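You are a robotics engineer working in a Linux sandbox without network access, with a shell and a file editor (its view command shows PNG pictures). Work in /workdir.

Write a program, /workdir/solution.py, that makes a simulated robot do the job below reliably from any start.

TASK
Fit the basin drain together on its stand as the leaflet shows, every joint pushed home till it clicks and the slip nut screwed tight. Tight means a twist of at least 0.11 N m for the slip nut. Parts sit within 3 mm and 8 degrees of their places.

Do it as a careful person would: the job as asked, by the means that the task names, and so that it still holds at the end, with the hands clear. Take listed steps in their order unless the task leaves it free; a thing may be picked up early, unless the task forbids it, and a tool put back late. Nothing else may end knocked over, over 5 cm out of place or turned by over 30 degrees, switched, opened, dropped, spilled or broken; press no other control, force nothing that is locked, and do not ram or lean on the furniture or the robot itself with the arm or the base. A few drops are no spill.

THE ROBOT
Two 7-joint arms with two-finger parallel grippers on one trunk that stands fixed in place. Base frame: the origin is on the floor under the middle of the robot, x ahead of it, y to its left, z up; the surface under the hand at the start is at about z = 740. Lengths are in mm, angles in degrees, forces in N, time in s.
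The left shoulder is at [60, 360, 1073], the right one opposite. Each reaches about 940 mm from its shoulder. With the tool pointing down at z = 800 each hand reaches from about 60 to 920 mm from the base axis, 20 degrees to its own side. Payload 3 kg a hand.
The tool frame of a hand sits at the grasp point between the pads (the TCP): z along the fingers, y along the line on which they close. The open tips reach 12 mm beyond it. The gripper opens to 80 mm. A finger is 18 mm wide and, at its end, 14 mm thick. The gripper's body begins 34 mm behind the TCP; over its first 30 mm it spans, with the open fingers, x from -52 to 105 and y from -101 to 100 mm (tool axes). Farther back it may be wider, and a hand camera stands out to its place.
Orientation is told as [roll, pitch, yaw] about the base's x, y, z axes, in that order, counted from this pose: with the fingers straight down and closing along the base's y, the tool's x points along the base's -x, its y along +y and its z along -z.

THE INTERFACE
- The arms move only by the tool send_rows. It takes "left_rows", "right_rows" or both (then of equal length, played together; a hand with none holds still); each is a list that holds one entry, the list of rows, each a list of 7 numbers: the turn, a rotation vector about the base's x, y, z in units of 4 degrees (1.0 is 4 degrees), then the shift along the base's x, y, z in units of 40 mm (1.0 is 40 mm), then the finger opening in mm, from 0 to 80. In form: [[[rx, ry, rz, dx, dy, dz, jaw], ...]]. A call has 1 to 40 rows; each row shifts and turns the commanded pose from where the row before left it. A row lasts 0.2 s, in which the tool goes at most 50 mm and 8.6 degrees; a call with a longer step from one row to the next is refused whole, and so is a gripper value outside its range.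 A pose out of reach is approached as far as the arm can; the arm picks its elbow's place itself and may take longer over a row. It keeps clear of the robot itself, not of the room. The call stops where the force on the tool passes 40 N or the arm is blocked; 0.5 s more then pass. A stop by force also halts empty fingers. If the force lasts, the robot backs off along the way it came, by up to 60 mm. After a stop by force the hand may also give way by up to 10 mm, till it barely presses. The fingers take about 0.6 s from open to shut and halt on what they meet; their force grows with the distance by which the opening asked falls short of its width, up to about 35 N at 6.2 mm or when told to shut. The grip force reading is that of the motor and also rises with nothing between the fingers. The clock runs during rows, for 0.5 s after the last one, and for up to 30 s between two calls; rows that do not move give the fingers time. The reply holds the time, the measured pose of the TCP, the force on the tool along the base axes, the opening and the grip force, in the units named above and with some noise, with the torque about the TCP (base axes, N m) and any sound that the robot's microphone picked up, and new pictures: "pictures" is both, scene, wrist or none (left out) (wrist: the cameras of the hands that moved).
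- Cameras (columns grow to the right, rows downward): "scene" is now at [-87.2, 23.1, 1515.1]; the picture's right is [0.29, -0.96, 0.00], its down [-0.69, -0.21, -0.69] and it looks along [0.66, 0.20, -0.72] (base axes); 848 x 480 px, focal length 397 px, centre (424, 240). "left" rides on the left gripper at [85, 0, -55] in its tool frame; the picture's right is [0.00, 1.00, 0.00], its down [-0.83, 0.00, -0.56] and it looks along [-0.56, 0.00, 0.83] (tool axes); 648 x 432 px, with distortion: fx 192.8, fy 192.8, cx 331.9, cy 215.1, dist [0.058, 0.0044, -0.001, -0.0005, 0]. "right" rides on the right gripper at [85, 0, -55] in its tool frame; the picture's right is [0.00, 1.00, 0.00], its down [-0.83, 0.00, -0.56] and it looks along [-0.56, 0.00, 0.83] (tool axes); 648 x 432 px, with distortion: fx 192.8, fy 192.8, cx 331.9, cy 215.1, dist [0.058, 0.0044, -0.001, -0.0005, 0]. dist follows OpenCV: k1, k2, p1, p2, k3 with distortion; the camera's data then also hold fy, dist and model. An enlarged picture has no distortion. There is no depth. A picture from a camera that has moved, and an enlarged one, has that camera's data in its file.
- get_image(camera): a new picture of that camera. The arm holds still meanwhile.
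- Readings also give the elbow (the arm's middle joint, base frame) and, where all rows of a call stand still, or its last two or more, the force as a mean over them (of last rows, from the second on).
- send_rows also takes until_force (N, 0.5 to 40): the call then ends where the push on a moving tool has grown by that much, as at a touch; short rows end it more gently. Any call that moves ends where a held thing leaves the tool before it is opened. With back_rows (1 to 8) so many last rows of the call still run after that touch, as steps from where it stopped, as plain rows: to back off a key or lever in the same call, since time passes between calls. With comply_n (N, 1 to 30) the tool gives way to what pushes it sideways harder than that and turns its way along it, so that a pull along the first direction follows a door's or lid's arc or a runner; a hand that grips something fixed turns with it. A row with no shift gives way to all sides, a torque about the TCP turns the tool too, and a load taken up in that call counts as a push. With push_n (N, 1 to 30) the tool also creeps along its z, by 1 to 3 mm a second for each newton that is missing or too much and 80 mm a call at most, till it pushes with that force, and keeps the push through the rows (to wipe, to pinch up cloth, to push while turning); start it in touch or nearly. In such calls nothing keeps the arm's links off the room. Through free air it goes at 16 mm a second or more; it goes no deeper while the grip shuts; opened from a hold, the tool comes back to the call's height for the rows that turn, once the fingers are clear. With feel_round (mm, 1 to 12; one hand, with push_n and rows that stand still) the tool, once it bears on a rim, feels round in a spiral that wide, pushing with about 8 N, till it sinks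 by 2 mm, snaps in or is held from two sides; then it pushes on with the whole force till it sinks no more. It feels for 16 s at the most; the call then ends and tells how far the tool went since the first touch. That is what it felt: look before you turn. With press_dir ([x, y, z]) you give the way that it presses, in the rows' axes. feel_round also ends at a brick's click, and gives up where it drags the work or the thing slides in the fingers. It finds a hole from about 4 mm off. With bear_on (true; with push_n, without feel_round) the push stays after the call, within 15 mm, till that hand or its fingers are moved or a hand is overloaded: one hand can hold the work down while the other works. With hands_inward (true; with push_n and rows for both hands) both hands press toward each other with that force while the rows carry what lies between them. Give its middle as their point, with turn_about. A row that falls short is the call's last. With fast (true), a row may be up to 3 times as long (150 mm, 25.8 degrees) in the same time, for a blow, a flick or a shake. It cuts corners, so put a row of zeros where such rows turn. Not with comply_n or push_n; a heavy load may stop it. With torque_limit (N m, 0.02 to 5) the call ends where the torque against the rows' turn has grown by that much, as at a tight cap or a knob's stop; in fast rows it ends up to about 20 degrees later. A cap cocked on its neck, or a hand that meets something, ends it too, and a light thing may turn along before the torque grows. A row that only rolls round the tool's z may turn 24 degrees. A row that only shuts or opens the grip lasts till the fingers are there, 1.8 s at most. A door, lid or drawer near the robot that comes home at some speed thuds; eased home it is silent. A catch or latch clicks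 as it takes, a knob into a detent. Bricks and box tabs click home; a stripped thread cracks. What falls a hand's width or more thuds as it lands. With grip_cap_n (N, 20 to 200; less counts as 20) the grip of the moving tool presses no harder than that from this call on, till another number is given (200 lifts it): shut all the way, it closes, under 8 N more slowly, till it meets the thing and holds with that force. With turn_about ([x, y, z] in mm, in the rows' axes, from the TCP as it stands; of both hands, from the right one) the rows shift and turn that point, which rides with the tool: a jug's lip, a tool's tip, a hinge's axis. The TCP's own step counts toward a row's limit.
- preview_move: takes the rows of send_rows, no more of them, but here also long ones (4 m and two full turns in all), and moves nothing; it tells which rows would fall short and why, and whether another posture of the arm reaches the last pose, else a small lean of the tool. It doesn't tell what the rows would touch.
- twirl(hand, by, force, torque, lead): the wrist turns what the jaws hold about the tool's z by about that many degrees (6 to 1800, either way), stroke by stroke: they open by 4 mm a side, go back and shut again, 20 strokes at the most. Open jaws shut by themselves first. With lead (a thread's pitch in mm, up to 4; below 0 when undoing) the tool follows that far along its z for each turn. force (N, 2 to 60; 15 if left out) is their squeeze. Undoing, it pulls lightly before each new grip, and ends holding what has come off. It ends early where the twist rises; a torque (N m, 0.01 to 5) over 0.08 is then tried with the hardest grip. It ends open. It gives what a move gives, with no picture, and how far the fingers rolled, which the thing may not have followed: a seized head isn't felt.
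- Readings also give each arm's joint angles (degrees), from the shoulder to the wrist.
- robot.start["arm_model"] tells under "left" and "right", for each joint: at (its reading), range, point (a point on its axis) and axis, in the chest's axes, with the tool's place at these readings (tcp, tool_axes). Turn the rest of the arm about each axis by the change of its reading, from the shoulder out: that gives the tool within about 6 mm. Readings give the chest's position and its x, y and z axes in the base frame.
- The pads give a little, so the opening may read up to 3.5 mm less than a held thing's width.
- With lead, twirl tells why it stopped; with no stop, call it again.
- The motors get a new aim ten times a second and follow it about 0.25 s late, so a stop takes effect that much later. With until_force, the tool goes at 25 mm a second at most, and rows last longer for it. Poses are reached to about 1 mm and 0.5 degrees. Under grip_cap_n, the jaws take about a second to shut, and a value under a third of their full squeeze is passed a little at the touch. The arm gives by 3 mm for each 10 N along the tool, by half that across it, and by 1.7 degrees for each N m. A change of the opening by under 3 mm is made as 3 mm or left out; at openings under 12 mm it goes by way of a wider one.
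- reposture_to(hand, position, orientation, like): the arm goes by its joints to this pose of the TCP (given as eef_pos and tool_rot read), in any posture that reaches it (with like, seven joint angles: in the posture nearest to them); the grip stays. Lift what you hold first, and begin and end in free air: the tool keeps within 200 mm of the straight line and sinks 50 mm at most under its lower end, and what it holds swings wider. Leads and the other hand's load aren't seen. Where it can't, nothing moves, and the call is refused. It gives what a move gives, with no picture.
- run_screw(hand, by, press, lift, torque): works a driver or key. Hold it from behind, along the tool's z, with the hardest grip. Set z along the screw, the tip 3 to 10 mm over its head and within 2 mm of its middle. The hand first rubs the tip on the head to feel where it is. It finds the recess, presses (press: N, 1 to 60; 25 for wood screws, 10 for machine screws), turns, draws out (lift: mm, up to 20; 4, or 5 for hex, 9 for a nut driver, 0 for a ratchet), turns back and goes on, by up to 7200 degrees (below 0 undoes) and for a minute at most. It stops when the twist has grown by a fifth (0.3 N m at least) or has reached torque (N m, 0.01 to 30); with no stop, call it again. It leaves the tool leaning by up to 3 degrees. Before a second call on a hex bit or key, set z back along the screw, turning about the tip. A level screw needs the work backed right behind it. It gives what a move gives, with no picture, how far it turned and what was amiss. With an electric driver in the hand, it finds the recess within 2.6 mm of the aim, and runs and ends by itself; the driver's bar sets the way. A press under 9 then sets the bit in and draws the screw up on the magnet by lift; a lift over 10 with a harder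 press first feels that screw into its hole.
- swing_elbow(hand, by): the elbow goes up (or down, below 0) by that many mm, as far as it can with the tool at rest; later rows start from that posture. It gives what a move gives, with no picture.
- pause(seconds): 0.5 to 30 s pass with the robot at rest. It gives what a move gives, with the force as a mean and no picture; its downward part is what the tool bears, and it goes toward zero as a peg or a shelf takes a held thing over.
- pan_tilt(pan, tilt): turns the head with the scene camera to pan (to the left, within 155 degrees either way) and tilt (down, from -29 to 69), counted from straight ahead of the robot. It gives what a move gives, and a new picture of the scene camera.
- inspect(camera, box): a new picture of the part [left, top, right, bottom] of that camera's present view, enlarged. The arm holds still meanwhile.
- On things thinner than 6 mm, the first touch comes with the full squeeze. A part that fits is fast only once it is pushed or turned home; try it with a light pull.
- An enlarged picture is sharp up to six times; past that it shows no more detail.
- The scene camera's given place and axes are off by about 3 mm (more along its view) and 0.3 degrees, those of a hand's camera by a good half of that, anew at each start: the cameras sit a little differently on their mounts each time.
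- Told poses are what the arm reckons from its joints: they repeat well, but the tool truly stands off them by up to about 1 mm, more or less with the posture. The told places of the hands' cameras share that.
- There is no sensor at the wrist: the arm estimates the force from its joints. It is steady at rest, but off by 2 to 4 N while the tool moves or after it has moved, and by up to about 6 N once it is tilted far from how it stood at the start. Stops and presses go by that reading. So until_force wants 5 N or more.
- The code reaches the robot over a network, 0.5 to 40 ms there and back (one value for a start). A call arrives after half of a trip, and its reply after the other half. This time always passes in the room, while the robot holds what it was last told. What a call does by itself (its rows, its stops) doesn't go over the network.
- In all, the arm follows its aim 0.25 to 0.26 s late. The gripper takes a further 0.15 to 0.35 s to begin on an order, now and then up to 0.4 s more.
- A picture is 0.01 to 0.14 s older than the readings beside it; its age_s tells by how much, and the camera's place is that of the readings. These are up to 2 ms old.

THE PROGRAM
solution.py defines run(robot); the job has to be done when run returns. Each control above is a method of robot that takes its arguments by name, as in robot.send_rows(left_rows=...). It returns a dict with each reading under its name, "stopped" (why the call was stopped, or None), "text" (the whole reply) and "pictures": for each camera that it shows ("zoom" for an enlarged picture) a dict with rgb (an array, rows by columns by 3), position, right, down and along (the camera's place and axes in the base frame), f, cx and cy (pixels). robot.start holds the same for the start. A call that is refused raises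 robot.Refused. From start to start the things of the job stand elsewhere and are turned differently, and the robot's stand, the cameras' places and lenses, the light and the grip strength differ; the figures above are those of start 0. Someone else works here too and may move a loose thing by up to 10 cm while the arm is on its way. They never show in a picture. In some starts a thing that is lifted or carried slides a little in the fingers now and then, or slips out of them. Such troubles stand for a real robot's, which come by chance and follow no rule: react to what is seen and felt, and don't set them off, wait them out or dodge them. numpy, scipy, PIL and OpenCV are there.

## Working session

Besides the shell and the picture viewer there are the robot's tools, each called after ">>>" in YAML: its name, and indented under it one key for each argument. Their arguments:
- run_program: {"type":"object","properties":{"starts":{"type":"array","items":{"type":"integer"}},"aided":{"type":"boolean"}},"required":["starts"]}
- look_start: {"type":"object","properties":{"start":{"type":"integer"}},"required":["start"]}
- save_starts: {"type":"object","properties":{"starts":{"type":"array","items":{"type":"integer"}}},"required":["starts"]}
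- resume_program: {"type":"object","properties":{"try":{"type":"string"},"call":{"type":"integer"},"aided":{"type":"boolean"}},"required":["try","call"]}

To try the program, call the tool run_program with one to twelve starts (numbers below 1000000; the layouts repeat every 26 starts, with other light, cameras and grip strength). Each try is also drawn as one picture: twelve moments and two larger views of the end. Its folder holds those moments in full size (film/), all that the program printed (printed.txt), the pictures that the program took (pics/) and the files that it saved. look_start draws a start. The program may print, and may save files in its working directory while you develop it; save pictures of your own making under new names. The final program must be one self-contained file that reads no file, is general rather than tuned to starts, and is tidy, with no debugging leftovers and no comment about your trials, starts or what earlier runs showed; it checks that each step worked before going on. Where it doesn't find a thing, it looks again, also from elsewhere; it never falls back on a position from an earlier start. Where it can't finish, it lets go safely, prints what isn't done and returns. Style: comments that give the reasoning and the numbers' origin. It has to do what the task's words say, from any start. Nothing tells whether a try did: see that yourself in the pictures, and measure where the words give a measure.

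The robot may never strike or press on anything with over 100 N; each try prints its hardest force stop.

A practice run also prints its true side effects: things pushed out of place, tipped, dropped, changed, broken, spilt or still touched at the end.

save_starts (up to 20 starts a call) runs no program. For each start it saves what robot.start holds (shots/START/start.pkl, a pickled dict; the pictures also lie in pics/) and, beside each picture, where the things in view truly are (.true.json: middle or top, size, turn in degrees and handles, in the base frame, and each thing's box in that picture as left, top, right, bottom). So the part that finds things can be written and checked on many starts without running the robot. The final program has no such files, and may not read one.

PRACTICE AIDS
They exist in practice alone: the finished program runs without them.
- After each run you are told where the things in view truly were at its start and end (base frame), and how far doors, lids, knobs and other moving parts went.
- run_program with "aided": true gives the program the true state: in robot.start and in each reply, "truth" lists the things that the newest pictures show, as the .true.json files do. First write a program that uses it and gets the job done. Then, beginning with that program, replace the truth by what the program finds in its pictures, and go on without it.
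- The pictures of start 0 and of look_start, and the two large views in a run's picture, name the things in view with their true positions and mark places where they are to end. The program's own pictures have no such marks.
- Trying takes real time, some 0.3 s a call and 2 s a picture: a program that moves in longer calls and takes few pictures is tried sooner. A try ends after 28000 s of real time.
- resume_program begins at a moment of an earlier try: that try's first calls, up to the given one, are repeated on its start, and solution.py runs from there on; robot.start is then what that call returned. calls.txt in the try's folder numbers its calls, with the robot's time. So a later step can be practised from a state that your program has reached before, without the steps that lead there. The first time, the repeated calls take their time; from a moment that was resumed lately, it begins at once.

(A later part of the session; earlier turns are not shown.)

```bash
cd /workdir; ls; ls dev; wc -l dev/*.py; ls runs | tail -20
```

```text
__pycache__
dev
pics
runs
shots
solution.py
start0
a_geom.py
b_arm.py
basic.py
both.sh
c_vision.py
d_plan.py
e_job.py
f_dev.py
g1.py
g2.py
g3.py
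g4.py
g5.py
g6.py
geo0.py
last.sh
lib.py
m.png
m0.png
m1.png
m2.png
mk.sh
mkd.sh
mont.py
o1.png
o2.png
o3.png
o4.png
summ.py
t2.py
t3.py
t4.py
t5.py
t_arm.py
t_plan.py
t_survey.py
x1.py
x2.py
x3.py
x4.py
x5.py
x6.py
x7.py
   320 dev/a_geom.py
   121 dev/b_arm.py
    72 dev/basic.py
   201 dev/c_vision.py
   252 dev/d_plan.py
   405 dev/e_job.py
    81 dev/f_dev.py
    28 dev/g1.py
    31 dev/g2.py
    12 dev/g3.py
    13 dev/g4.py
    24 dev/g5.py
    12 dev/g6.py
    91 dev/geo0.py
    11 dev/lib.py
    12 dev/mont.py
    11 dev/summ.py
    12 dev/t2.py
    13 dev/t3.py
     9 dev/t4.py
    12 dev/t5.py
    20 dev/t_arm.py
    28 dev/t_plan.py
    14 dev/t_survey.py
    30 dev/x1.py
    26 dev/x2.py
    12 dev/x3.py
    30 dev/x4.py
    21 dev/x5.py
    21 dev/x6.py
    10 dev/x7.py
  1955 total
004_start2
005_start2
006_start9
007_start9
008_start2
009_start20
010_start0
010_start1
010_start11
010_start13
010_start15
010_start16
010_start18
010_start21
010_start23
010_start24
010_start25
010_start3
011_start2
012_start18
```

```bash
cd /workdir/dev; cat a_geom.py
```

```text
"""Fit the basin drain together on its stand, in the order of the leaflet.

Lengths are in mm, angles in degrees, forces in N.  A pose is a 4 x 4 matrix in the base frame.
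"""
import functools

import cv2
import numpy as np
from scipy.spatial.distance import cdist
from scipy.spatial.transform import Rotation

EX, EY, EZ = np.eye(3)
BENCH_Z = 740.0
TOOL_DOWN = np.diag([-1.0, 1.0, -1.0])  # the tool's axes at roll = pitch = yaw = 0


# ------------------------------------------------------------------------------------------ poses

def pose(R=np.eye(3), p=(0.0, 0.0, 0.0)):
    T = np.eye(4)
    T[:3, :3], T[:3, 3] = R, p
    return T


def shift(p):
    return pose(p=p)


def turn(axis, angle, about=np.zeros(3)):
    R = Rotation.from_rotvec(np.asarray(axis) * angle, degrees=True).as_matrix()
    return pose(R, about - R @ about)


def moved(T, d):
    """T (one pose or many) shifted by d in the base frame."""
    T = T.copy()
    T[..., :3, 3] += d
    return T


def place(T, P):
    """The points P, given in the frame T (one pose or many), in the base frame."""
    return P @ np.swapaxes(T[..., :3, :3], -1, -2) + T[..., None, :3, 3]


def unit(v):
    return v / (np.linalg.norm(v, axis=-1, keepdims=True) + 1e-12)


def square_to(a):
    """Two unit vectors square to a and to each other."""
    u = unit(np.cross(a, EX if abs(a[0]) < 0.9 else EY))
    return u, np.cross(a, u)


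def between(a, b):
    return float(np.degrees(np.arctan2(np.linalg.norm(np.cross(a, b)), a @ b)))


def gap(A, B):
    """The shift and the rotation vector that take the pose A to B."""
    return B[:3, 3] - A[:3, 3], Rotation.from_matrix(B[:3, :3] @ A[:3, :3].T).as_rotvec(degrees=True)


def heading(v):
    return float(np.degrees(np.arctan2(v[1], v[0])))


inv = np.linalg.inv
norm = np.linalg.norm


# ----------------------------------------------------------------------------------------- shapes

class Shape:
    """A union of cylinders and boxes, with the edges that a camera can see on it."""

    def __init__(self):
        self.rods = np.zeros((0, 8))   # middle, axis, half length, radius
        self.boxes = []                # pose, half sizes
        self.edges = np.zeros((0, 6))  # a point on a sharp edge, the edge's direction
        self.limbs = np.zeros((0, 7))  # a point on the axis of a round stretch, that axis, radius

    def ring(self, middle, axis, radius):
        t = np.linspace(0, 2 * np.pi, int(max(10, 1.5 * radius)), endpoint=False)
        u, v = square_to(axis)
        out = np.outer(np.cos(t), u) + np.outer(np.sin(t), v)
        self.edges = np.vstack([self.edges, np.hstack([middle + radius * out, np.cross(axis, out)])])
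        return self

    def lines(self, *corners, shut=True):
        corners = np.array(corners, float)
        for a, b in zip(corners, np.roll(corners, -1, 0) if shut else corners[1:]):
            n = int(norm(b - a) / 6)
            points = a + np.outer((np.arange(n) + 0.5) / n, b - a)
            self.edges = np.vstack([self.edges, np.hstack([points, np.tile(unit(b - a), (n, 1))])])
        return self

    def tube(self, axis, start, end, radius, at=(0.0, 0.0, 0.0), rims=True, bore=None):
        """A cylinder along axis through the point at; bore is the radius of its open ends."""
        at = np.array(at, float)
        self.rods = np.vstack([self.rods, [*(at + axis * (start + end) / 2), *axis, (end - start) / 2, radius]])
        n = max(1, int((end - start) / 4))
        for s in start + (end - start) * (np.arange(n) + 0.5) / n:
            self.limbs = np.vstack([self.limbs, [*(at + axis * s), *axis, radius]])
        for s in (start, end):
            for r in (rims and radius, bore):
                if r:
                    self.ring(at + axis * s, axis, r)
        return self

    def bend(self, middle, u, v, sweep, angle, radius):
        """A pipe on an arc of radius sweep that starts at middle + sweep * u and turns toward v."""
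        def station(t):
            return middle + sweep * (np.cos(t) * u + np.sin(t) * v), np.cos(t) * v - np.sin(t) * u

        for t in np.radians(np.arange(7.5, angle, 15.0)):  # thinner, so as not to hide the true outline
            p, a = station(t)
            self.rods = np.vstack([self.rods, [*p, *a, 0.14 * sweep, radius - 0.5]])
        for t in np.radians(np.arange(3.0, angle, 6.0)):
            p, a = station(t)
            self.limbs = np.vstack([self.limbs, [*p, *a, radius]])
        return self

    def box(self, low, high):
        low, high = np.array(low, float), np.array(high, float)
        self.boxes = self.boxes + [(shift((low + high) / 2), (high - low) / 2)]
        return self

    def at(self, T):
        """This shape, put at the pose T."""
        s = Shape()
        for name in ('rods', 'edges', 'limbs'):
            a = getattr(self, name)
            setattr(s, name, np.hstack([place(T, a[:, :3]), a[:, 3:6] @ T[:3, :3].T, a[:, 6:]]))
        s.boxes = [(T @ B, half) for B, half in self.boxes]
        return s

    def __add__(self, other):
        s = Shape()
        for name in ('rods', 'edges', 'limbs'):
            setattr(s, name, np.vstack([getattr(self, name), getattr(other, name)]))
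        s.boxes = self.boxes + other.boxes
        return s

    def hulls(self, n=16):
        """For each cylinder and box, points whose convex hull it is."""
        t = np.linspace(0, 2 * np.pi, n, endpoint=False)
        out = []
        for rod in self.rods:
            u, v = square_to(rod[3:6])
            circle = rod[:3] + rod[7] * (np.outer(np.cos(t), u) + np.outer(np.sin(t), v))
            out.append(np.vstack([circle - rod[3:6] * rod[6], circle + rod[3:6] * rod[6]]))
        signs = np.array([[i, j, k] for i in (-1, 1) for j in (-1, 1) for k in (-1, 1)])
        return out + [place(B, signs * half) for B, half in self.boxes]

    def skin(self):
        """Points spread over the surface."""
        return np.vstack(self.hulls(10))

    def distance(self, P):
        """How far the points P (n x 3) lie outside the shape; below 0 inside."""
        d = np.full(len(P), 1e3)
        if len(self.rods):
            c, a = self.rods[:, :3], self.rods[:, 3:6]
            z = P @ a.T - (c * a).sum(1)
            out = np.sqrt(np.maximum((P * P).sum(1)[:, None] - 2 * P @ c.T + (c * c).sum(1) - z * z, 0)) - self.rods[:, 7]
            z = np.abs(z) - self.rods[:, 6]
            d = (np.hypot(np.maximum(out, 0), np.maximum(z, 0)) + np.minimum(np.maximum(out, z), 0)).min(1)
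        for B, half in self.boxes:
            q = np.abs((P - B[:3, 3]) @ B[:3, :3]) - half
            d = np.minimum(d, norm(np.maximum(q, 0), axis=1) + np.minimum(q.max(1), 0))
        return d

    def hides(self, P, eye):
        """Which of the points P the shape hides from the eye (0.2 mm is pared off, so not its own edges)."""
        ray = eye - P
        hidden = np.zeros(len(P), bool)
        if len(self.rods):
            a, half, r = self.rods[:, 3:6], self.rods[:, 6] - 0.2, self.rods[:, 7] - 0.2
            w = P[:, None] - self.rods[:, :3]
            z, dz = (w * a).sum(2), ray @ a.T + 1e-9
            A = (ray * ray).sum(1)[:, None] - dz * dz + 1e-9
            B = (w * ray[:, None]).sum(2) - z * dz
            disc = B * B - A * ((w * w).sum(2) - z * z - r * r)
            root = np.sqrt(np.maximum(disc, 0))
            t0, t1 = (-half - z) / dz, (half - z) / dz
            enter = np.maximum(np.maximum((-B - root) / A, np.minimum(t0, t1)), 0)
            leave = np.minimum(np.minimum((-B + root) / A, np.maximum(t0, t1)), 1)
            hidden = ((disc > 0) & (enter < leave)).any(1)
        for B, half in self.boxes:
            q, d = (P - B[:3, 3]) @ B[:3, :3], ray @ B[:3, :3] + 1e-9
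            t0, t1 = (0.2 - half - q) / d, (half - 0.2 - q) / d
            hidden |= np.maximum(np.minimum(t0, t1).max(1), 0) < np.minimum(np.maximum(t0, t1).min(1), 1)
        return hidden

    def outline(self, eye):
        """The edge points seen from the eye, and at each the direction across its edge and the line of sight."""
        c, a, r = self.limbs[:, :3], self.limbs[:, 3:6], self.limbs[:, 6:]
        w = eye - c
        w = w - a * (w * a).sum(1, keepdims=True)
        k = np.minimum(r / (norm(w, axis=1, keepdims=True) + 1e-9), 1)
        toward, side = k * unit(w), np.sqrt(1 - k * k) * np.cross(a, unit(w))
        sharp = self.edges[:, :3]
        P = np.vstack([sharp, c + r * (toward + side), c + r * (toward - side)])
        across = np.vstack([unit(np.cross(self.edges[:, 3:], sharp - eye)), toward + side, toward - side])
        seen = ~self.hides(P, eye)
        return P[seen], across[seen]


# ------------------------------------------------------------------------------------------ parts
# All sizes were measured in enlarged pictures of the hands' cameras.

HUB, SOCKET = 28.3, 18.0  # a fitting's outer radius, and how deep a pipe sits in it


class Part:
    """shape, face (what of it bears its colour) and rests (its ways to lie or stand) are in the part's own frame.

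    holds: where the pads can take it, as (point, axis, width).  A round part looks the same when
    spun about its z, a reversible one also when turned end for end.
    """

    def __init__(self, shape, colour, holds, rests, is_round=True, reversible=False, face=None):
        self.shape, self.colour, self.holds, self.face = shape, colour, holds, face or shape
        self.is_round, self.reversible = is_round, reversible
        self.skin = self.face.skin()
        self.middle = (self.skin.min(0) + self.skin.max(0)) / 2
        self.size = float(norm(shape.skin() - self.middle, axis=1).max())
        self.rests = []
        for rest in rests:  # on the bench, with its middle over the origin
            low = min(place(rest, h)[:, 2].min() for h in shape.hulls(48))
            x, y, _ = rest[:3, :3] @ self.middle
            self.rests.append(shift([-x, -y, BENCH_Z - low]) @ rest)

    def nearest(self, T, near):
        """Of the poses in which the part looks as at T, the one that is turned least from near."""
        if not self.is_round:
            return T
        was, now = near[:3, 2], T[:3, 2] * (-1 if self.reversible and T[:3, 2] @ near[:3, 2] < 0 else 1)
        axis = unit(np.cross(was, now) + 1e-9 * near[:3, 0])
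        return pose(turn(axis, between(was, now))[:3, :3] @ near[:3, :3], T[:3, 3])

    def lies(self, step):
        """Its rests, each turned about the vertical in steps of that many degrees as far as that makes a difference."""
        out = []
        for rest in self.rests:
            span = step if self.is_round and abs(rest[2, 2]) > 0.9 else 180 if self.reversible else 360
            out.append(np.array([turn(EZ, a) @ rest for a in np.linspace(0, span, round(span / step), endpoint=False)]))
        return out


UPRIGHT, UPSIDE_DOWN, ON_SIDE, ON_OTHER_SIDE = np.eye(4), turn(EX, 180), turn(EX, 90), turn(EX, -90)


def make_pipe(length, colour):
    h = length / 2
    shape = Shape().tube(EZ, -h, h, 24.0, bore=20.0).ring(-8 * EZ, EZ, 24.05).ring(8 * EZ, EZ, 24.05)
    spots = sorted({side * (h - back) for side in (-1, 1) for back in (13, 22, 34) if back < h})
    return Part(shape, colour, [(z * EZ, EZ, 48.0) for z in spots], [UPRIGHT, ON_SIDE], reversible=True)


def make_tee():
    """z runs up the stack and x along the branch, which sweeps down into it, as the leaflet's arrow does."""
    shape = Shape().tube(EZ, -33, 33, 25.5, rims=False).bend(np.array([40.0, 0, -32]), EZ, -EX, 39.2, 90, 24.1)
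    shape.tube(EZ, -55, -33, HUB).tube(EZ, 33, 55, HUB).tube(EX, 40, 62, HUB, at=7.2 * EZ)
    shape.ring(-55 * EZ, EZ, 24.6).ring(55 * EZ, EZ, 24.6).ring(np.array([62, 0, 7.2]), EX, 24.6)
    holds = [(z * EZ, EZ, 2 * HUB) for z in (46, 53, -46)] + [(np.array([52, 0, 7.2]), EX, 2 * HUB), (7 * EZ, EZ, 51.0)]
    return Part(shape, 'black', holds, [UPRIGHT, ON_SIDE, ON_OTHER_SIDE, UPSIDE_DOWN, turn(EY, 90)], is_round=False)


def make_trap():
    """The origin is the middle of the outlet's mouth, x leads into it, z is up when it is fitted."""
    down, up = 49.3 * EX, 117.0 * EX
    shape = Shape().tube(EX, 0, 21.7, HUB).ring(np.zeros(3), EX, 24.6)
    shape.bend(np.array([20.6, 0, -28.7]), EZ, EX, 28.7, 90, 24.2).tube(EZ, -70.2, -28.7, 24.2, at=down, rims=False)
    shape.tube(EZ, -69.5, -55.5, 27.9, at=down).bend(np.array([83.15, 0, -70.2]), -EX, -EZ, 33.85, 180, 24.2)
    shape.tube(EZ, -70.2, -43.8, 24.2, at=up, rims=False).tube(EZ, -43.8, -22.1, HUB, at=up).ring(up - 22.1 * EZ, EZ, 24.6)
    return Part(shape, 'black', [(9 * EX, EX, 2 * HUB)], [ON_OTHER_SIDE, ON_SIDE], is_round=False)


FLANGE = Shape().tube(EZ, 20.5, 26, 51.8).tube(EZ, 26, 47, 28.5).ring(47 * EZ, EZ, 24.3)


def make_stand(fitted=Shape()):
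    """The origin lies on the bench under the flange, x runs along the board."""
    board = Shape().box([-70, -65, 0], [275, 65, 20]).lines([-70, -65, 20], [275, -65, 20], [275, 65, 20], [-70, 65, 20])
    for x, y in ((30, 30), (30, -30), (-30, 30), (-30, -30)):  # the washers
        board.ring(np.array([x, y, 27.0]), EZ, 5.3)
    return Part(FLANGE + board + fitted, 'black', [], [UPRIGHT], face=FLANGE)


def make_leaflet():
    """A 420 x 297 sheet that leans back on an easel; the origin is the middle of its foot.

    It is found by its lower part, as its top is out of the pictures.
    """
    lean = turn(EY, 27)
    sheet = Shape().box([0, -210, 0], [1, 210, 120]).lines([0, -210, 120], [0, -210, 0], [0, 210, 0], [0, 210, 120], shut=False)
    easel = Shape().box([1, -210, 0], [30, 210, 297]).at(lean).box([60, -210, 0], [193, 210, 110])
    return Part(sheet.at(lean) + easel, 'grey', [], [UPRIGHT], is_round=False, face=sheet.at(lean))


ANY_WAY = [UPRIGHT, UPSIDE_DOWN, ON_SIDE]
PARTS = {
    'stand': make_stand(),
    'leaflet': make_leaflet(),
    'medium pipe': make_pipe(76, 'yellow'),
    'tee': make_tee(),
    'long pipe': make_pipe(100, 'blue'),
    'trap': make_trap(),
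    'adapter': Part(Shape().tube(EZ, 0, 21, 23.2).tube(EZ, 21, 33.6, 27.4).tube(EZ, 33.6, 46, 21.4).ring(46 * EZ, EZ, 16.3).ring(0 * EZ, EZ, 16.3),
                    'black', [(35 * EZ, EZ, 54.8)], ANY_WAY),
    'tailpiece': Part(Shape().tube(EZ, -55, 55, 16.0, bore=13.7), 'chrome',
                      [(z * EZ, EZ, 32.0) for z in (-40, -25, 25, 40)], [UPRIGHT, ON_SIDE], reversible=True),
    'slip nut': Part(Shape().tube(EZ, 0, 15.8, 26.7).ring(15.8 * EZ, EZ, 16.7).ring(0 * EZ, EZ, 21.7), 'white',
                     [(z * EZ, EZ, 54.0) for z in (3, 15)], ANY_WAY),
    'short pipe': make_pipe(58, 'green'),
    'cap': Part(Shape().tube(EZ, 0, 19.5, 27.6).ring(0 * EZ, EZ, 24.3), 'orange', [(z * EZ, EZ, 55.2) for z in (5, 15)], ANY_WAY),
}
```

```bash
cd /workdir/dev; cat b_arm.py c_vision.py
```

```text
# ------------------------------------------------------------------------------------------- arms

def hand_balls(opening):
    """The hand as balls (x, y, z, radius) in the tool frame; the first 12 are the pads.

    The sizes come from pictures of one hand taken by the other.  The radii include the room wanted:
    about 1.5 mm at the fingers and 4 mm elsewhere.
    """
    w = opening / 2
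    pads = [(x, s * (w + y), z, r) for s in (-1, 1)
            for x, y, z, r in [(x, 7.5, z, 8.0) for x in (-3, 3) for z in (0, 7)] + [(-7, 7.5, 11, 3.5), (7, 7.5, 11, 3.5)]]
    links = [(x, s * (w + y), z, 9.0) for s in (-1, 1) for x in (-3, 3) for y, z in ((14, -11), (20, -20), (20, -30))]
    palm = [(x, y, -40, 10.0) for x in (-12, 0, 12) for y in np.linspace(-96, 96, 17)]
    body = [(0, y, z, 25.0) for y in np.linspace(-84, 84, 7) for z in (-62, -92)]
    camera = [(92, 0, -66, 26.0), (68, 0, -78, 13.0), (46, 0, -86, 13.0)]
    back = [(-41, y, z, 15.0) for y in (-5, 5) for z in (-54, -71)]
    wrist = [(0, 0, z, 52.0) for z in range(-140, -280, -32)] + [(0, y, -132, 32.0) for y in (-64, 64)]
    return np.array(pads + links + palm + body + camera + back + wrist, float)


PADS = 12


def hand_shape(opening):
    """What of the hand stands in its camera's way, in the tool frame."""
    w = opening / 2
    shape = Shape().box([-19, -103, -60], [19, 103, -32.5])
    for s in (-1, 1):
        shape.box([-10.5, min(s * w, s * (w + 16.5)), -6.5], [10.5, max(s * w, s * (w + 16.5)), 14.5])
        shape.box([-12, min(s * (w + 7), s * (w + 28)), -34], [12, max(s * (w + 7), s * (w + 28)), -5])
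    return shape


class Arm:
    """The kinematics of one arm, from robot.start['arm_model'].  Everything works on many postures at once."""

    def __init__(self, model, chest):
        self.zero = np.radians(model['at'])
        self.limits = np.array(model['range'], float)
        self.limits += [5, -5]
        self.limits[3, 0] = 36  # the elbow is stretched at 27 degrees, and the arm feels little there
        self.axes = unit(np.array(model['axis'], float)) @ chest[:3, :3].T
        self.points = place(chest, np.array(model['point'], float))
        self.tool = chest @ pose(Rotation.from_matrix(np.array(model['tool_axes']).T).as_matrix(), model['tcp'])
        self.skew = np.array([np.cross(a, -np.eye(3)) for a in self.axes])

    def chain(self, Q):
        """The tool's poses, and each joint's axis and a point on it."""
        n = len(Q)
        R, t = np.tile(np.eye(3), (n, 1, 1)), np.zeros((n, 3))
        axes, points = np.empty((n, 7, 3)), np.empty((n, 7, 3))
        for i, a in enumerate((np.radians(Q) - self.zero).T[:, :, None, None]):
            axes[:, i], points[:, i] = R @ self.axes[i], R @ self.points[i] + t
            R = R @ (np.eye(3) + np.sin(a) * self.skew[i] + (1 - np.cos(a)) * (self.skew[i] @ self.skew[i]))
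            t = points[:, i] - R @ self.points[i]
        T = np.tile(np.eye(4), (n, 1, 1))
        T[:, :3, :3], T[:, :3, 3] = R, t
        return T @ self.tool, axes, points

    def strain(self, Q):
        """How awkward postures are (near a joint's end, elbow swung out or stretched), and the slope of that."""
        low = np.maximum(self.limits[:, 0] + 25 - Q, 0) / 25
        high = np.maximum(Q - self.limits[:, 1] + 25, 0) / 25
        weight = np.array([0, 0, 1 / 60, 0, 1 / 200, 0, 0]) ** 2
        return (low ** 2 + high ** 2 + weight * Q ** 2).sum(1), 2 * (high - low) / 25 + 2 * weight * Q

    def solve(self, goals, near=None):
        """Elbow-up postures for the tool poses goals, and which of them truly get there.

        With near, the postures that follow on from those; else the least strained ones.
        """
        if near is None:
            Q = np.tile([0.0, 20, 0, 110, 0, 60, 0], (len(goals), 1))
            wrist = goals[:, :3, 3] - 200 * goals[:, :3, 2] - self.points[0]
            facing = heading(self.chain(Q[:1])[0][0, :3, 3] - self.points[0])
            Q[:, 0] = (np.degrees(np.arctan2(wrist[:, 1], wrist[:, 0])) - facing) * self.axes[0, 2]
            T, axes, _ = self.chain(Q)
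            M = np.swapaxes(T[:, :3, :3], 1, 2) @ goals[:, :3, :3]
            roll = np.degrees(np.arctan2(M[:, 1, 0] - M[:, 0, 1], M[:, 0, 0] + M[:, 1, 1]))
            Q[:, 6] = roll * np.sign((axes[:, 6] * T[:, :3, 2]).sum(1))
        else:
            Q = np.broadcast_to(near, (len(goals), 7)).astype(float)
        rounds = 36 if near is None else 14
        for i in range(rounds + 1):
            T, axes, points = self.chain(Q)
            miss = np.hstack([(goals[:, :3, 3] - T[:, :3, 3]) / 250,
                              Rotation.from_matrix(goals[:, :3, :3] @ np.swapaxes(T[:, :3, :3], 1, 2)).as_rotvec()])
            if i == rounds:
                return Q, (norm(miss[:, :3], axis=1) < 1.0 / 250) & (norm(miss[:, 3:], axis=1) < 0.006)
            J = np.concatenate([np.cross(axes, T[:, None, :3, 3] - points) / 250, axes], 2)
            ease = np.zeros_like(Q)
            if near is None and 6 < i < rounds - 5:  # the spare freedom goes to easing the strain
                ease = np.radians(np.clip(-250 * self.strain(Q)[1], -8, 8))
            for _ in range(2):  # the second time without the joints that would run into their ends
                rest = miss - (J * ease[:, :, None]).sum(1)
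                step = np.degrees(ease + (J @ np.linalg.solve(np.swapaxes(J, 1, 2) @ J + 2e-3 * np.eye(6), rest[..., None]))[..., 0])
                free = ~((Q <= self.limits[:, 0]) & (step < 0) | (Q >= self.limits[:, 1]) & (step > 0))
                if free.all():
                    break
                J, ease = J * free[:, :, None], ease * free
            Q = Q + step / np.maximum(np.abs(step).max(1, keepdims=True) / 25, 1)
            if near is None and i <= 6:  # the last joint may go round either way
                middle = self.limits[6].mean()
                Q[:, 6] = (Q[:, 6] - middle + 180) % 360 - 180 + middle
                Q[:, :6] = np.clip(Q[:, :6], *self.limits[:6].T)
            else:
                Q = np.clip(Q, *self.limits.T)

    def balls(self, Q):
        """The tool's poses, and the upper arm, forearm and wrist as balls (with 10 mm of room)."""
        T, axes, p = self.chain(Q)
        shoulder, elbow, wrist = p[:, 1], p[:, 3], p[:, 5]
        forearm = wrist + axes[:, 4] * np.sign(((elbow - wrist) * axes[:, 4]).sum(1, keepdims=True)) * 384
        spots = [((shoulder + p[:, 2]) / 2, 80), (p[:, 2], 80), (elbow + 45 * axes[:, 3], 85), (elbow - 45 * axes[:, 3], 85)]
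        spots += [(forearm + (wrist - forearm) * s, 72) for s in (0.0, 0.2, 0.4)]
        spots += [(forearm + (wrist - forearm) * s + side * out * axes[:, 5], 62)
                  for s, out in ((0.6, 45), (0.8, 70), (1.0, 75)) for side in (-1, 1)]
        spots += [(wrist, 66)]
        return T, np.stack([np.hstack([c, np.full((len(Q), 1), r)]) for c, r in spots], 1)


# ----------------------------------------------------------------------------------------- seeing

def ramp(x, zero, one):
    return np.clip((x - zero) / (one - zero), 0, 1)


class View:
    """One enlarged picture, or several from one place put side by side.  screen is what of the robot hides things."""

    def __init__(self, pictures, screen=Shape()):
        first = pictures[0]
        self.screen = screen
        self.eye, self.f = np.array(first['position'], float), float(first['f'])
        self.axes = np.array([first['right'], first['down'], first['along']], float)
        spans = np.array([(np.array([[0, 0], p['rgb'].shape[1::-1]]) - [p['cx'], p['cy']]) * self.f / p['f'] for p in pictures])
        low, high = spans[:, 0].min(0), spans[:, 1].max(0)
        self.centre, self.size = -low - 0.5, np.round(high - low).astype(int)  # cx and cy count from a pixel's corner
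        rgb = np.zeros((*self.size[::-1], 3), np.float32)
        for p, (corner, _) in zip(pictures, spans):
            k = self.f / p['f']
            warp = np.hstack([k * np.eye(2), (corner - low + (k - 1) / 2)[:, None]])
            tile = cv2.warpAffine(p['rgb'].astype(np.float32), warp, tuple(self.size), borderMode=cv2.BORDER_REPLICATE)
            left = max(0, int(corner[0] - low[0]))
            rgb[:, left:] = tile[:, left:]
        # Logarithms of brightness, red over green and green over blue: shade changes only the first.
        logs = np.log(cv2.GaussianBlur(rgb, (0, 0), 0.9) + 10)
        self.tones = np.dstack([logs.mean(2), logs[..., 0] - logs[..., 1], logs[..., 1] - logs[..., 2]])
        self.colours = {}

    def colour(self, name):
        """How surely each pixel has that colour.  All is told against the bench's wood, which takes out the cast."""
        if not self.colours:
            light, red, yellow = cv2.split(cv2.GaussianBlur(self.tones, (0, 0), 1.2))
            wood = (abs(red - 0.25) < 0.18) & (abs(yellow - 0.42) < 0.2)
            wood[0, 0] = True
            red, yellow = red - np.median(red[wood]), yellow - np.median(yellow[wood])
            share = wood.astype(np.float32) + 1e-3
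            light = light - cv2.blur(light * share, (301, 301)) / cv2.blur(share, (301, 301))
            grey = ramp(yellow, -0.07, -0.19)
            self.colours = {
                'grey': grey, 'black': grey * ramp(light, 0.3, 0.0), 'white': grey * ramp(light, 0.0, 0.2),
                'chrome': ramp(yellow, -0.03, -0.14) * ramp(light, 0.4, 0.2),
                'orange': ramp(red, 0.25, 0.4) * ramp(yellow, 0.15, 0.35),
                'yellow': ramp(yellow, 0.2, 0.4) * ramp(red, 0.28, 0.15), 'blue': ramp(yellow, -0.5, -0.7),
                'green': ramp(red, -0.3, -0.5) * ramp(yellow, -0.3, -0.15)}
        return self.colours[name]

    def pixels(self, P):
        q = (P - self.eye) @ self.axes.T
        return self.centre + self.f * q[..., :2] / np.maximum(q[..., 2:], 1.0)

    def read(self, image, P):
        """The image at the points P (n x m x 3); zero outside it."""
        return cv2.remap(image, self.pixels(P).astype(np.float32), None, cv2.INTER_LINEAR)

    def grain(self, p):
        """The mm that one pixel spans at the point p."""
        return norm(p - self.eye) / self.f

    def blank(self, image, shape):
        """A copy of the image with zeros on the robot and on the shape's cylinders (its boxes are only backdrop)."""
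        image = image.astype(np.float32)
        for hull in shape.hulls()[:len(shape.rods)] + self.screen.hulls():
            if ((hull - self.eye) @ self.axes[2]).min() > 5:
                cv2.fillConvexPoly(image, cv2.convexHull(np.round(self.pixels(hull)).astype(np.int32)), 0.0)
        return image

    def outline(self, shape, others):
        """What this view shows of the shape's outline."""
        P, across = shape.outline(self.eye)
        uv = self.pixels(P)
        seen = ((uv > 5) & (uv < self.size - 6)).all(1) & ~(others + self.screen).hides(P, self.eye)
        return P[seen], across[seen]

    def edges(self, P, across, blur):
        """For each outline point, how far across it the picture has an edge (within about blur mm), and how surely."""
        step = self.grain(P.mean(0))
        s = step * np.arange(-(n := int(2.5 * blur / step) + 4), n + 1)
        line = P[:, None] + s[:, None] * across[:, None]
        along = 1.5 * step * np.cross(across, unit(P - self.eye))[:, None]
        tones = sum(self.read(self.tones, line + k * along) for k in (-1, 0, 1)) / 3
        slope = norm((tones[:, 2:] - tones[:, :-2]) * [0.5, 0.6, 0.8], axis=2)
        before, peak, after = slope[:, :-2], slope[:, 1:-1], slope[:, 2:]
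        where = s[2:-2] + step * np.clip(0.5 * (after - before) / np.maximum(2 * peak - before - after, 1e-6), -0.5, 0.5)
        # The wood's grain changes the tones by some 0.02 a pixel, the edges of parts by 0.1 and more.
        weight = (peak > before) * (peak >= after) * peak ** 2 / (peak ** 2 + 0.06 ** 2) * np.exp(-0.5 * (where / blur) ** 2)
        return (weight * where).sum(1) / (weight.sum(1) + 1e-9), weight.max(1)


def settle(view, shape, T, play, others, reach, axes=np.eye(3), pivot=None):
    """Moves the shape from the pose T till its outline lies on the picture's edges, which may be reach mm off.

    play: how far it may well be off T, along and about the axes.  Gives the pose and the share of
    the outline that found an edge.
    """
    pivot = T[:3, 3] if pivot is None else pivot
    stiff, x, found = 1 / np.array(play, float) ** 2, np.zeros(6), T
    fine = max(0.6, 1.1 * view.grain(pivot))
    for blur in [*np.geomspace(max(reach / 2, fine), fine, 9), fine, fine, fine]:
        P, across = view.outline(shape.at(found), others)
        if len(P) < 25:
            return T, 0.0
        off, sure = view.edges(P, across, blur)
        J = np.hstack([across @ axes, np.radians(np.cross(P - pivot - axes @ x[:3], across) @ axes)])
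        # Each point counts as if good to 1.5 blurs, as neighbours share their errors.
        weighted = J.T * sure / (1.5 * blur) ** 2
        x += np.linalg.solve(weighted @ J + np.diag(stiff), 1.3 * weighted @ off - stiff * x)
        found = moved(turn(axes @ x[3:], 1, pivot) @ T, axes @ x[:3])
    return found, float(sure.mean())


def probes(view, face, margin):
    """Points that lie margin mm inside (+1) and outside (-1) the face's silhouette, and those signs."""
    P, across = face.outline(view.eye)
    pairs = np.stack([P - margin * across, P + margin * across])
    inside = face.hides(2 * pairs.reshape(-1, 3) - view.eye, view.eye).reshape(2, -1)
    rim = inside[0] != inside[1]
    return pairs[:, rim].reshape(-1, 3), np.where(inside[:, rim].ravel(), 1.0, -1.0)


def tint(view, part):
    """+1 where the picture has the part's colours, -1 where not.  Pipes are black with a coloured band."""
    colour = view.colour(part.colour)
    if part.colour in ('yellow', 'blue', 'green'):
        colour = np.maximum(colour, view.colour('black'))
    return 2 * colour - 1


def merit(view, part, T, others, edges):
    """How well the part at T explains the picture, up to 1: by its edges and by the colours along its silhouette."""
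    P, signs = probes(view, part.face.at(T), 2.5)
    if not len(P):
        return 0.0
    shown = view.read(view.blank(np.ones(view.size[::-1]), others), P[None])[0]
    colours = (signs * shown) @ view.read(tint(view, part), P[None])[0] / max(shown.sum(), 0.6 * len(P))
    return float(edges + colours) / 2


# A thing on the bench keeps its height and stays level, but for the errors of the camera's place.
ON_BENCH = (15, 15, 0.5, 0.2, 0.2, 15)


def confirm(view, part, T, others, reach=6.0):
    """The part's pose on the bench near T, and its merit."""
    T, edges = settle(view, part.shape, T, ON_BENCH, others, reach, pivot=place(T, part.middle[None])[0])
    if others.distance(place(T, part.skin)).min() < -8:  # it can't be inside something else
        return T, 0.0
    return T, merit(view, part, T, others, edges)


def search(view, part, others, area):
    """Looks for the part lying any way with its middle in the area (x, y, x, y); gives its best pose and merit."""
    colour, agrees = view.blank(view.colour(part.colour), others), view.blank(tint(view, part), others)
    grid = np.mgrid[area[0]:area[2]:5.0, area[1]:area[3]:5.0, 0:1].reshape(3, -1).T
    patch = np.mgrid[-20:21:10.0, -20:21:10.0, 0:1].reshape(3, -1).T
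    guesses = []
    for lies in part.lies(float(np.clip(900 / part.size, 4, 15))):  # no point moves by over 16 mm in a step
        if part is PARTS['leaflet']:  # it faces the robot
            lies = lies[lies[:, 0, 0] > 0.6]
        middle = place(lies[0], part.middle[None])[0]
        spots = grid[view.read(colour, (grid + middle)[None] + patch[:, None]).mean(0) > 0.12]
        # The outline changes slowly with the place, so one serves for a tile a quarter of the distance wide.
        tiles = np.floor(spots[:, :2] / (norm(grid.mean(0) + middle - view.eye) / 4)) @ [1, 1000]
        for tile in np.unique(tiles):
            here = spots[tiles == tile]
            for T in lies:
                P, signs = probes(view, part.face.at(moved(T, here.mean(0))), 4.0)
                keep = np.arange(0, len(P), 1 + len(P) // 100)
                if len(keep):
                    scores = view.read(agrees, P[keep] + (here - here.mean(0))[:, None]) @ signs[keep] / len(keep)
                    guesses.append((scores.max(), moved(T, here[scores.argmax()])))
    guesses.sort(key=lambda guess: -guess[0])
    best = (None, 0.0)
    for score, T in guesses[:10]:
        if score > 0.6 * guesses[0][0] > 0:
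            if part.face is FLANGE:
                T = board_heading(view, part, T, others)
            best = max(best, confirm(view, part, T, others), key=lambda result: result[1])
    return best


def board_heading(view, stand, T, others):
    """The stand at T, turned about its flange till the board's edges fit.  The board has the bench's colour."""
    T = settle(view, stand.face, T, ON_BENCH, others, 6.0)[0]

    def support(turned):
        P, across = view.outline(stand.shape.at(turned), others)
        return view.edges(P, across, 2.5)[1].sum() if len(P) else 0.0

    return max((T @ turn(EZ, a) for a in np.arange(0, 360, 1.5)), key=support)


def wall_line(view, others):
    """The y of the studs on the left, which begin 20 mm beyond the bench's edge; no grain runs that way."""
    def support(y):
        P = np.array([[x, y, BENCH_Z] for x in np.arange(600, 1050, 5.0)])
        return view.edges(P, np.tile(EY, (len(P), 1)), 2.5)[1][~others.hides(P, view.eye)].sum()

    return max(np.arange(560, 950, 2.0), key=support) + 20
```

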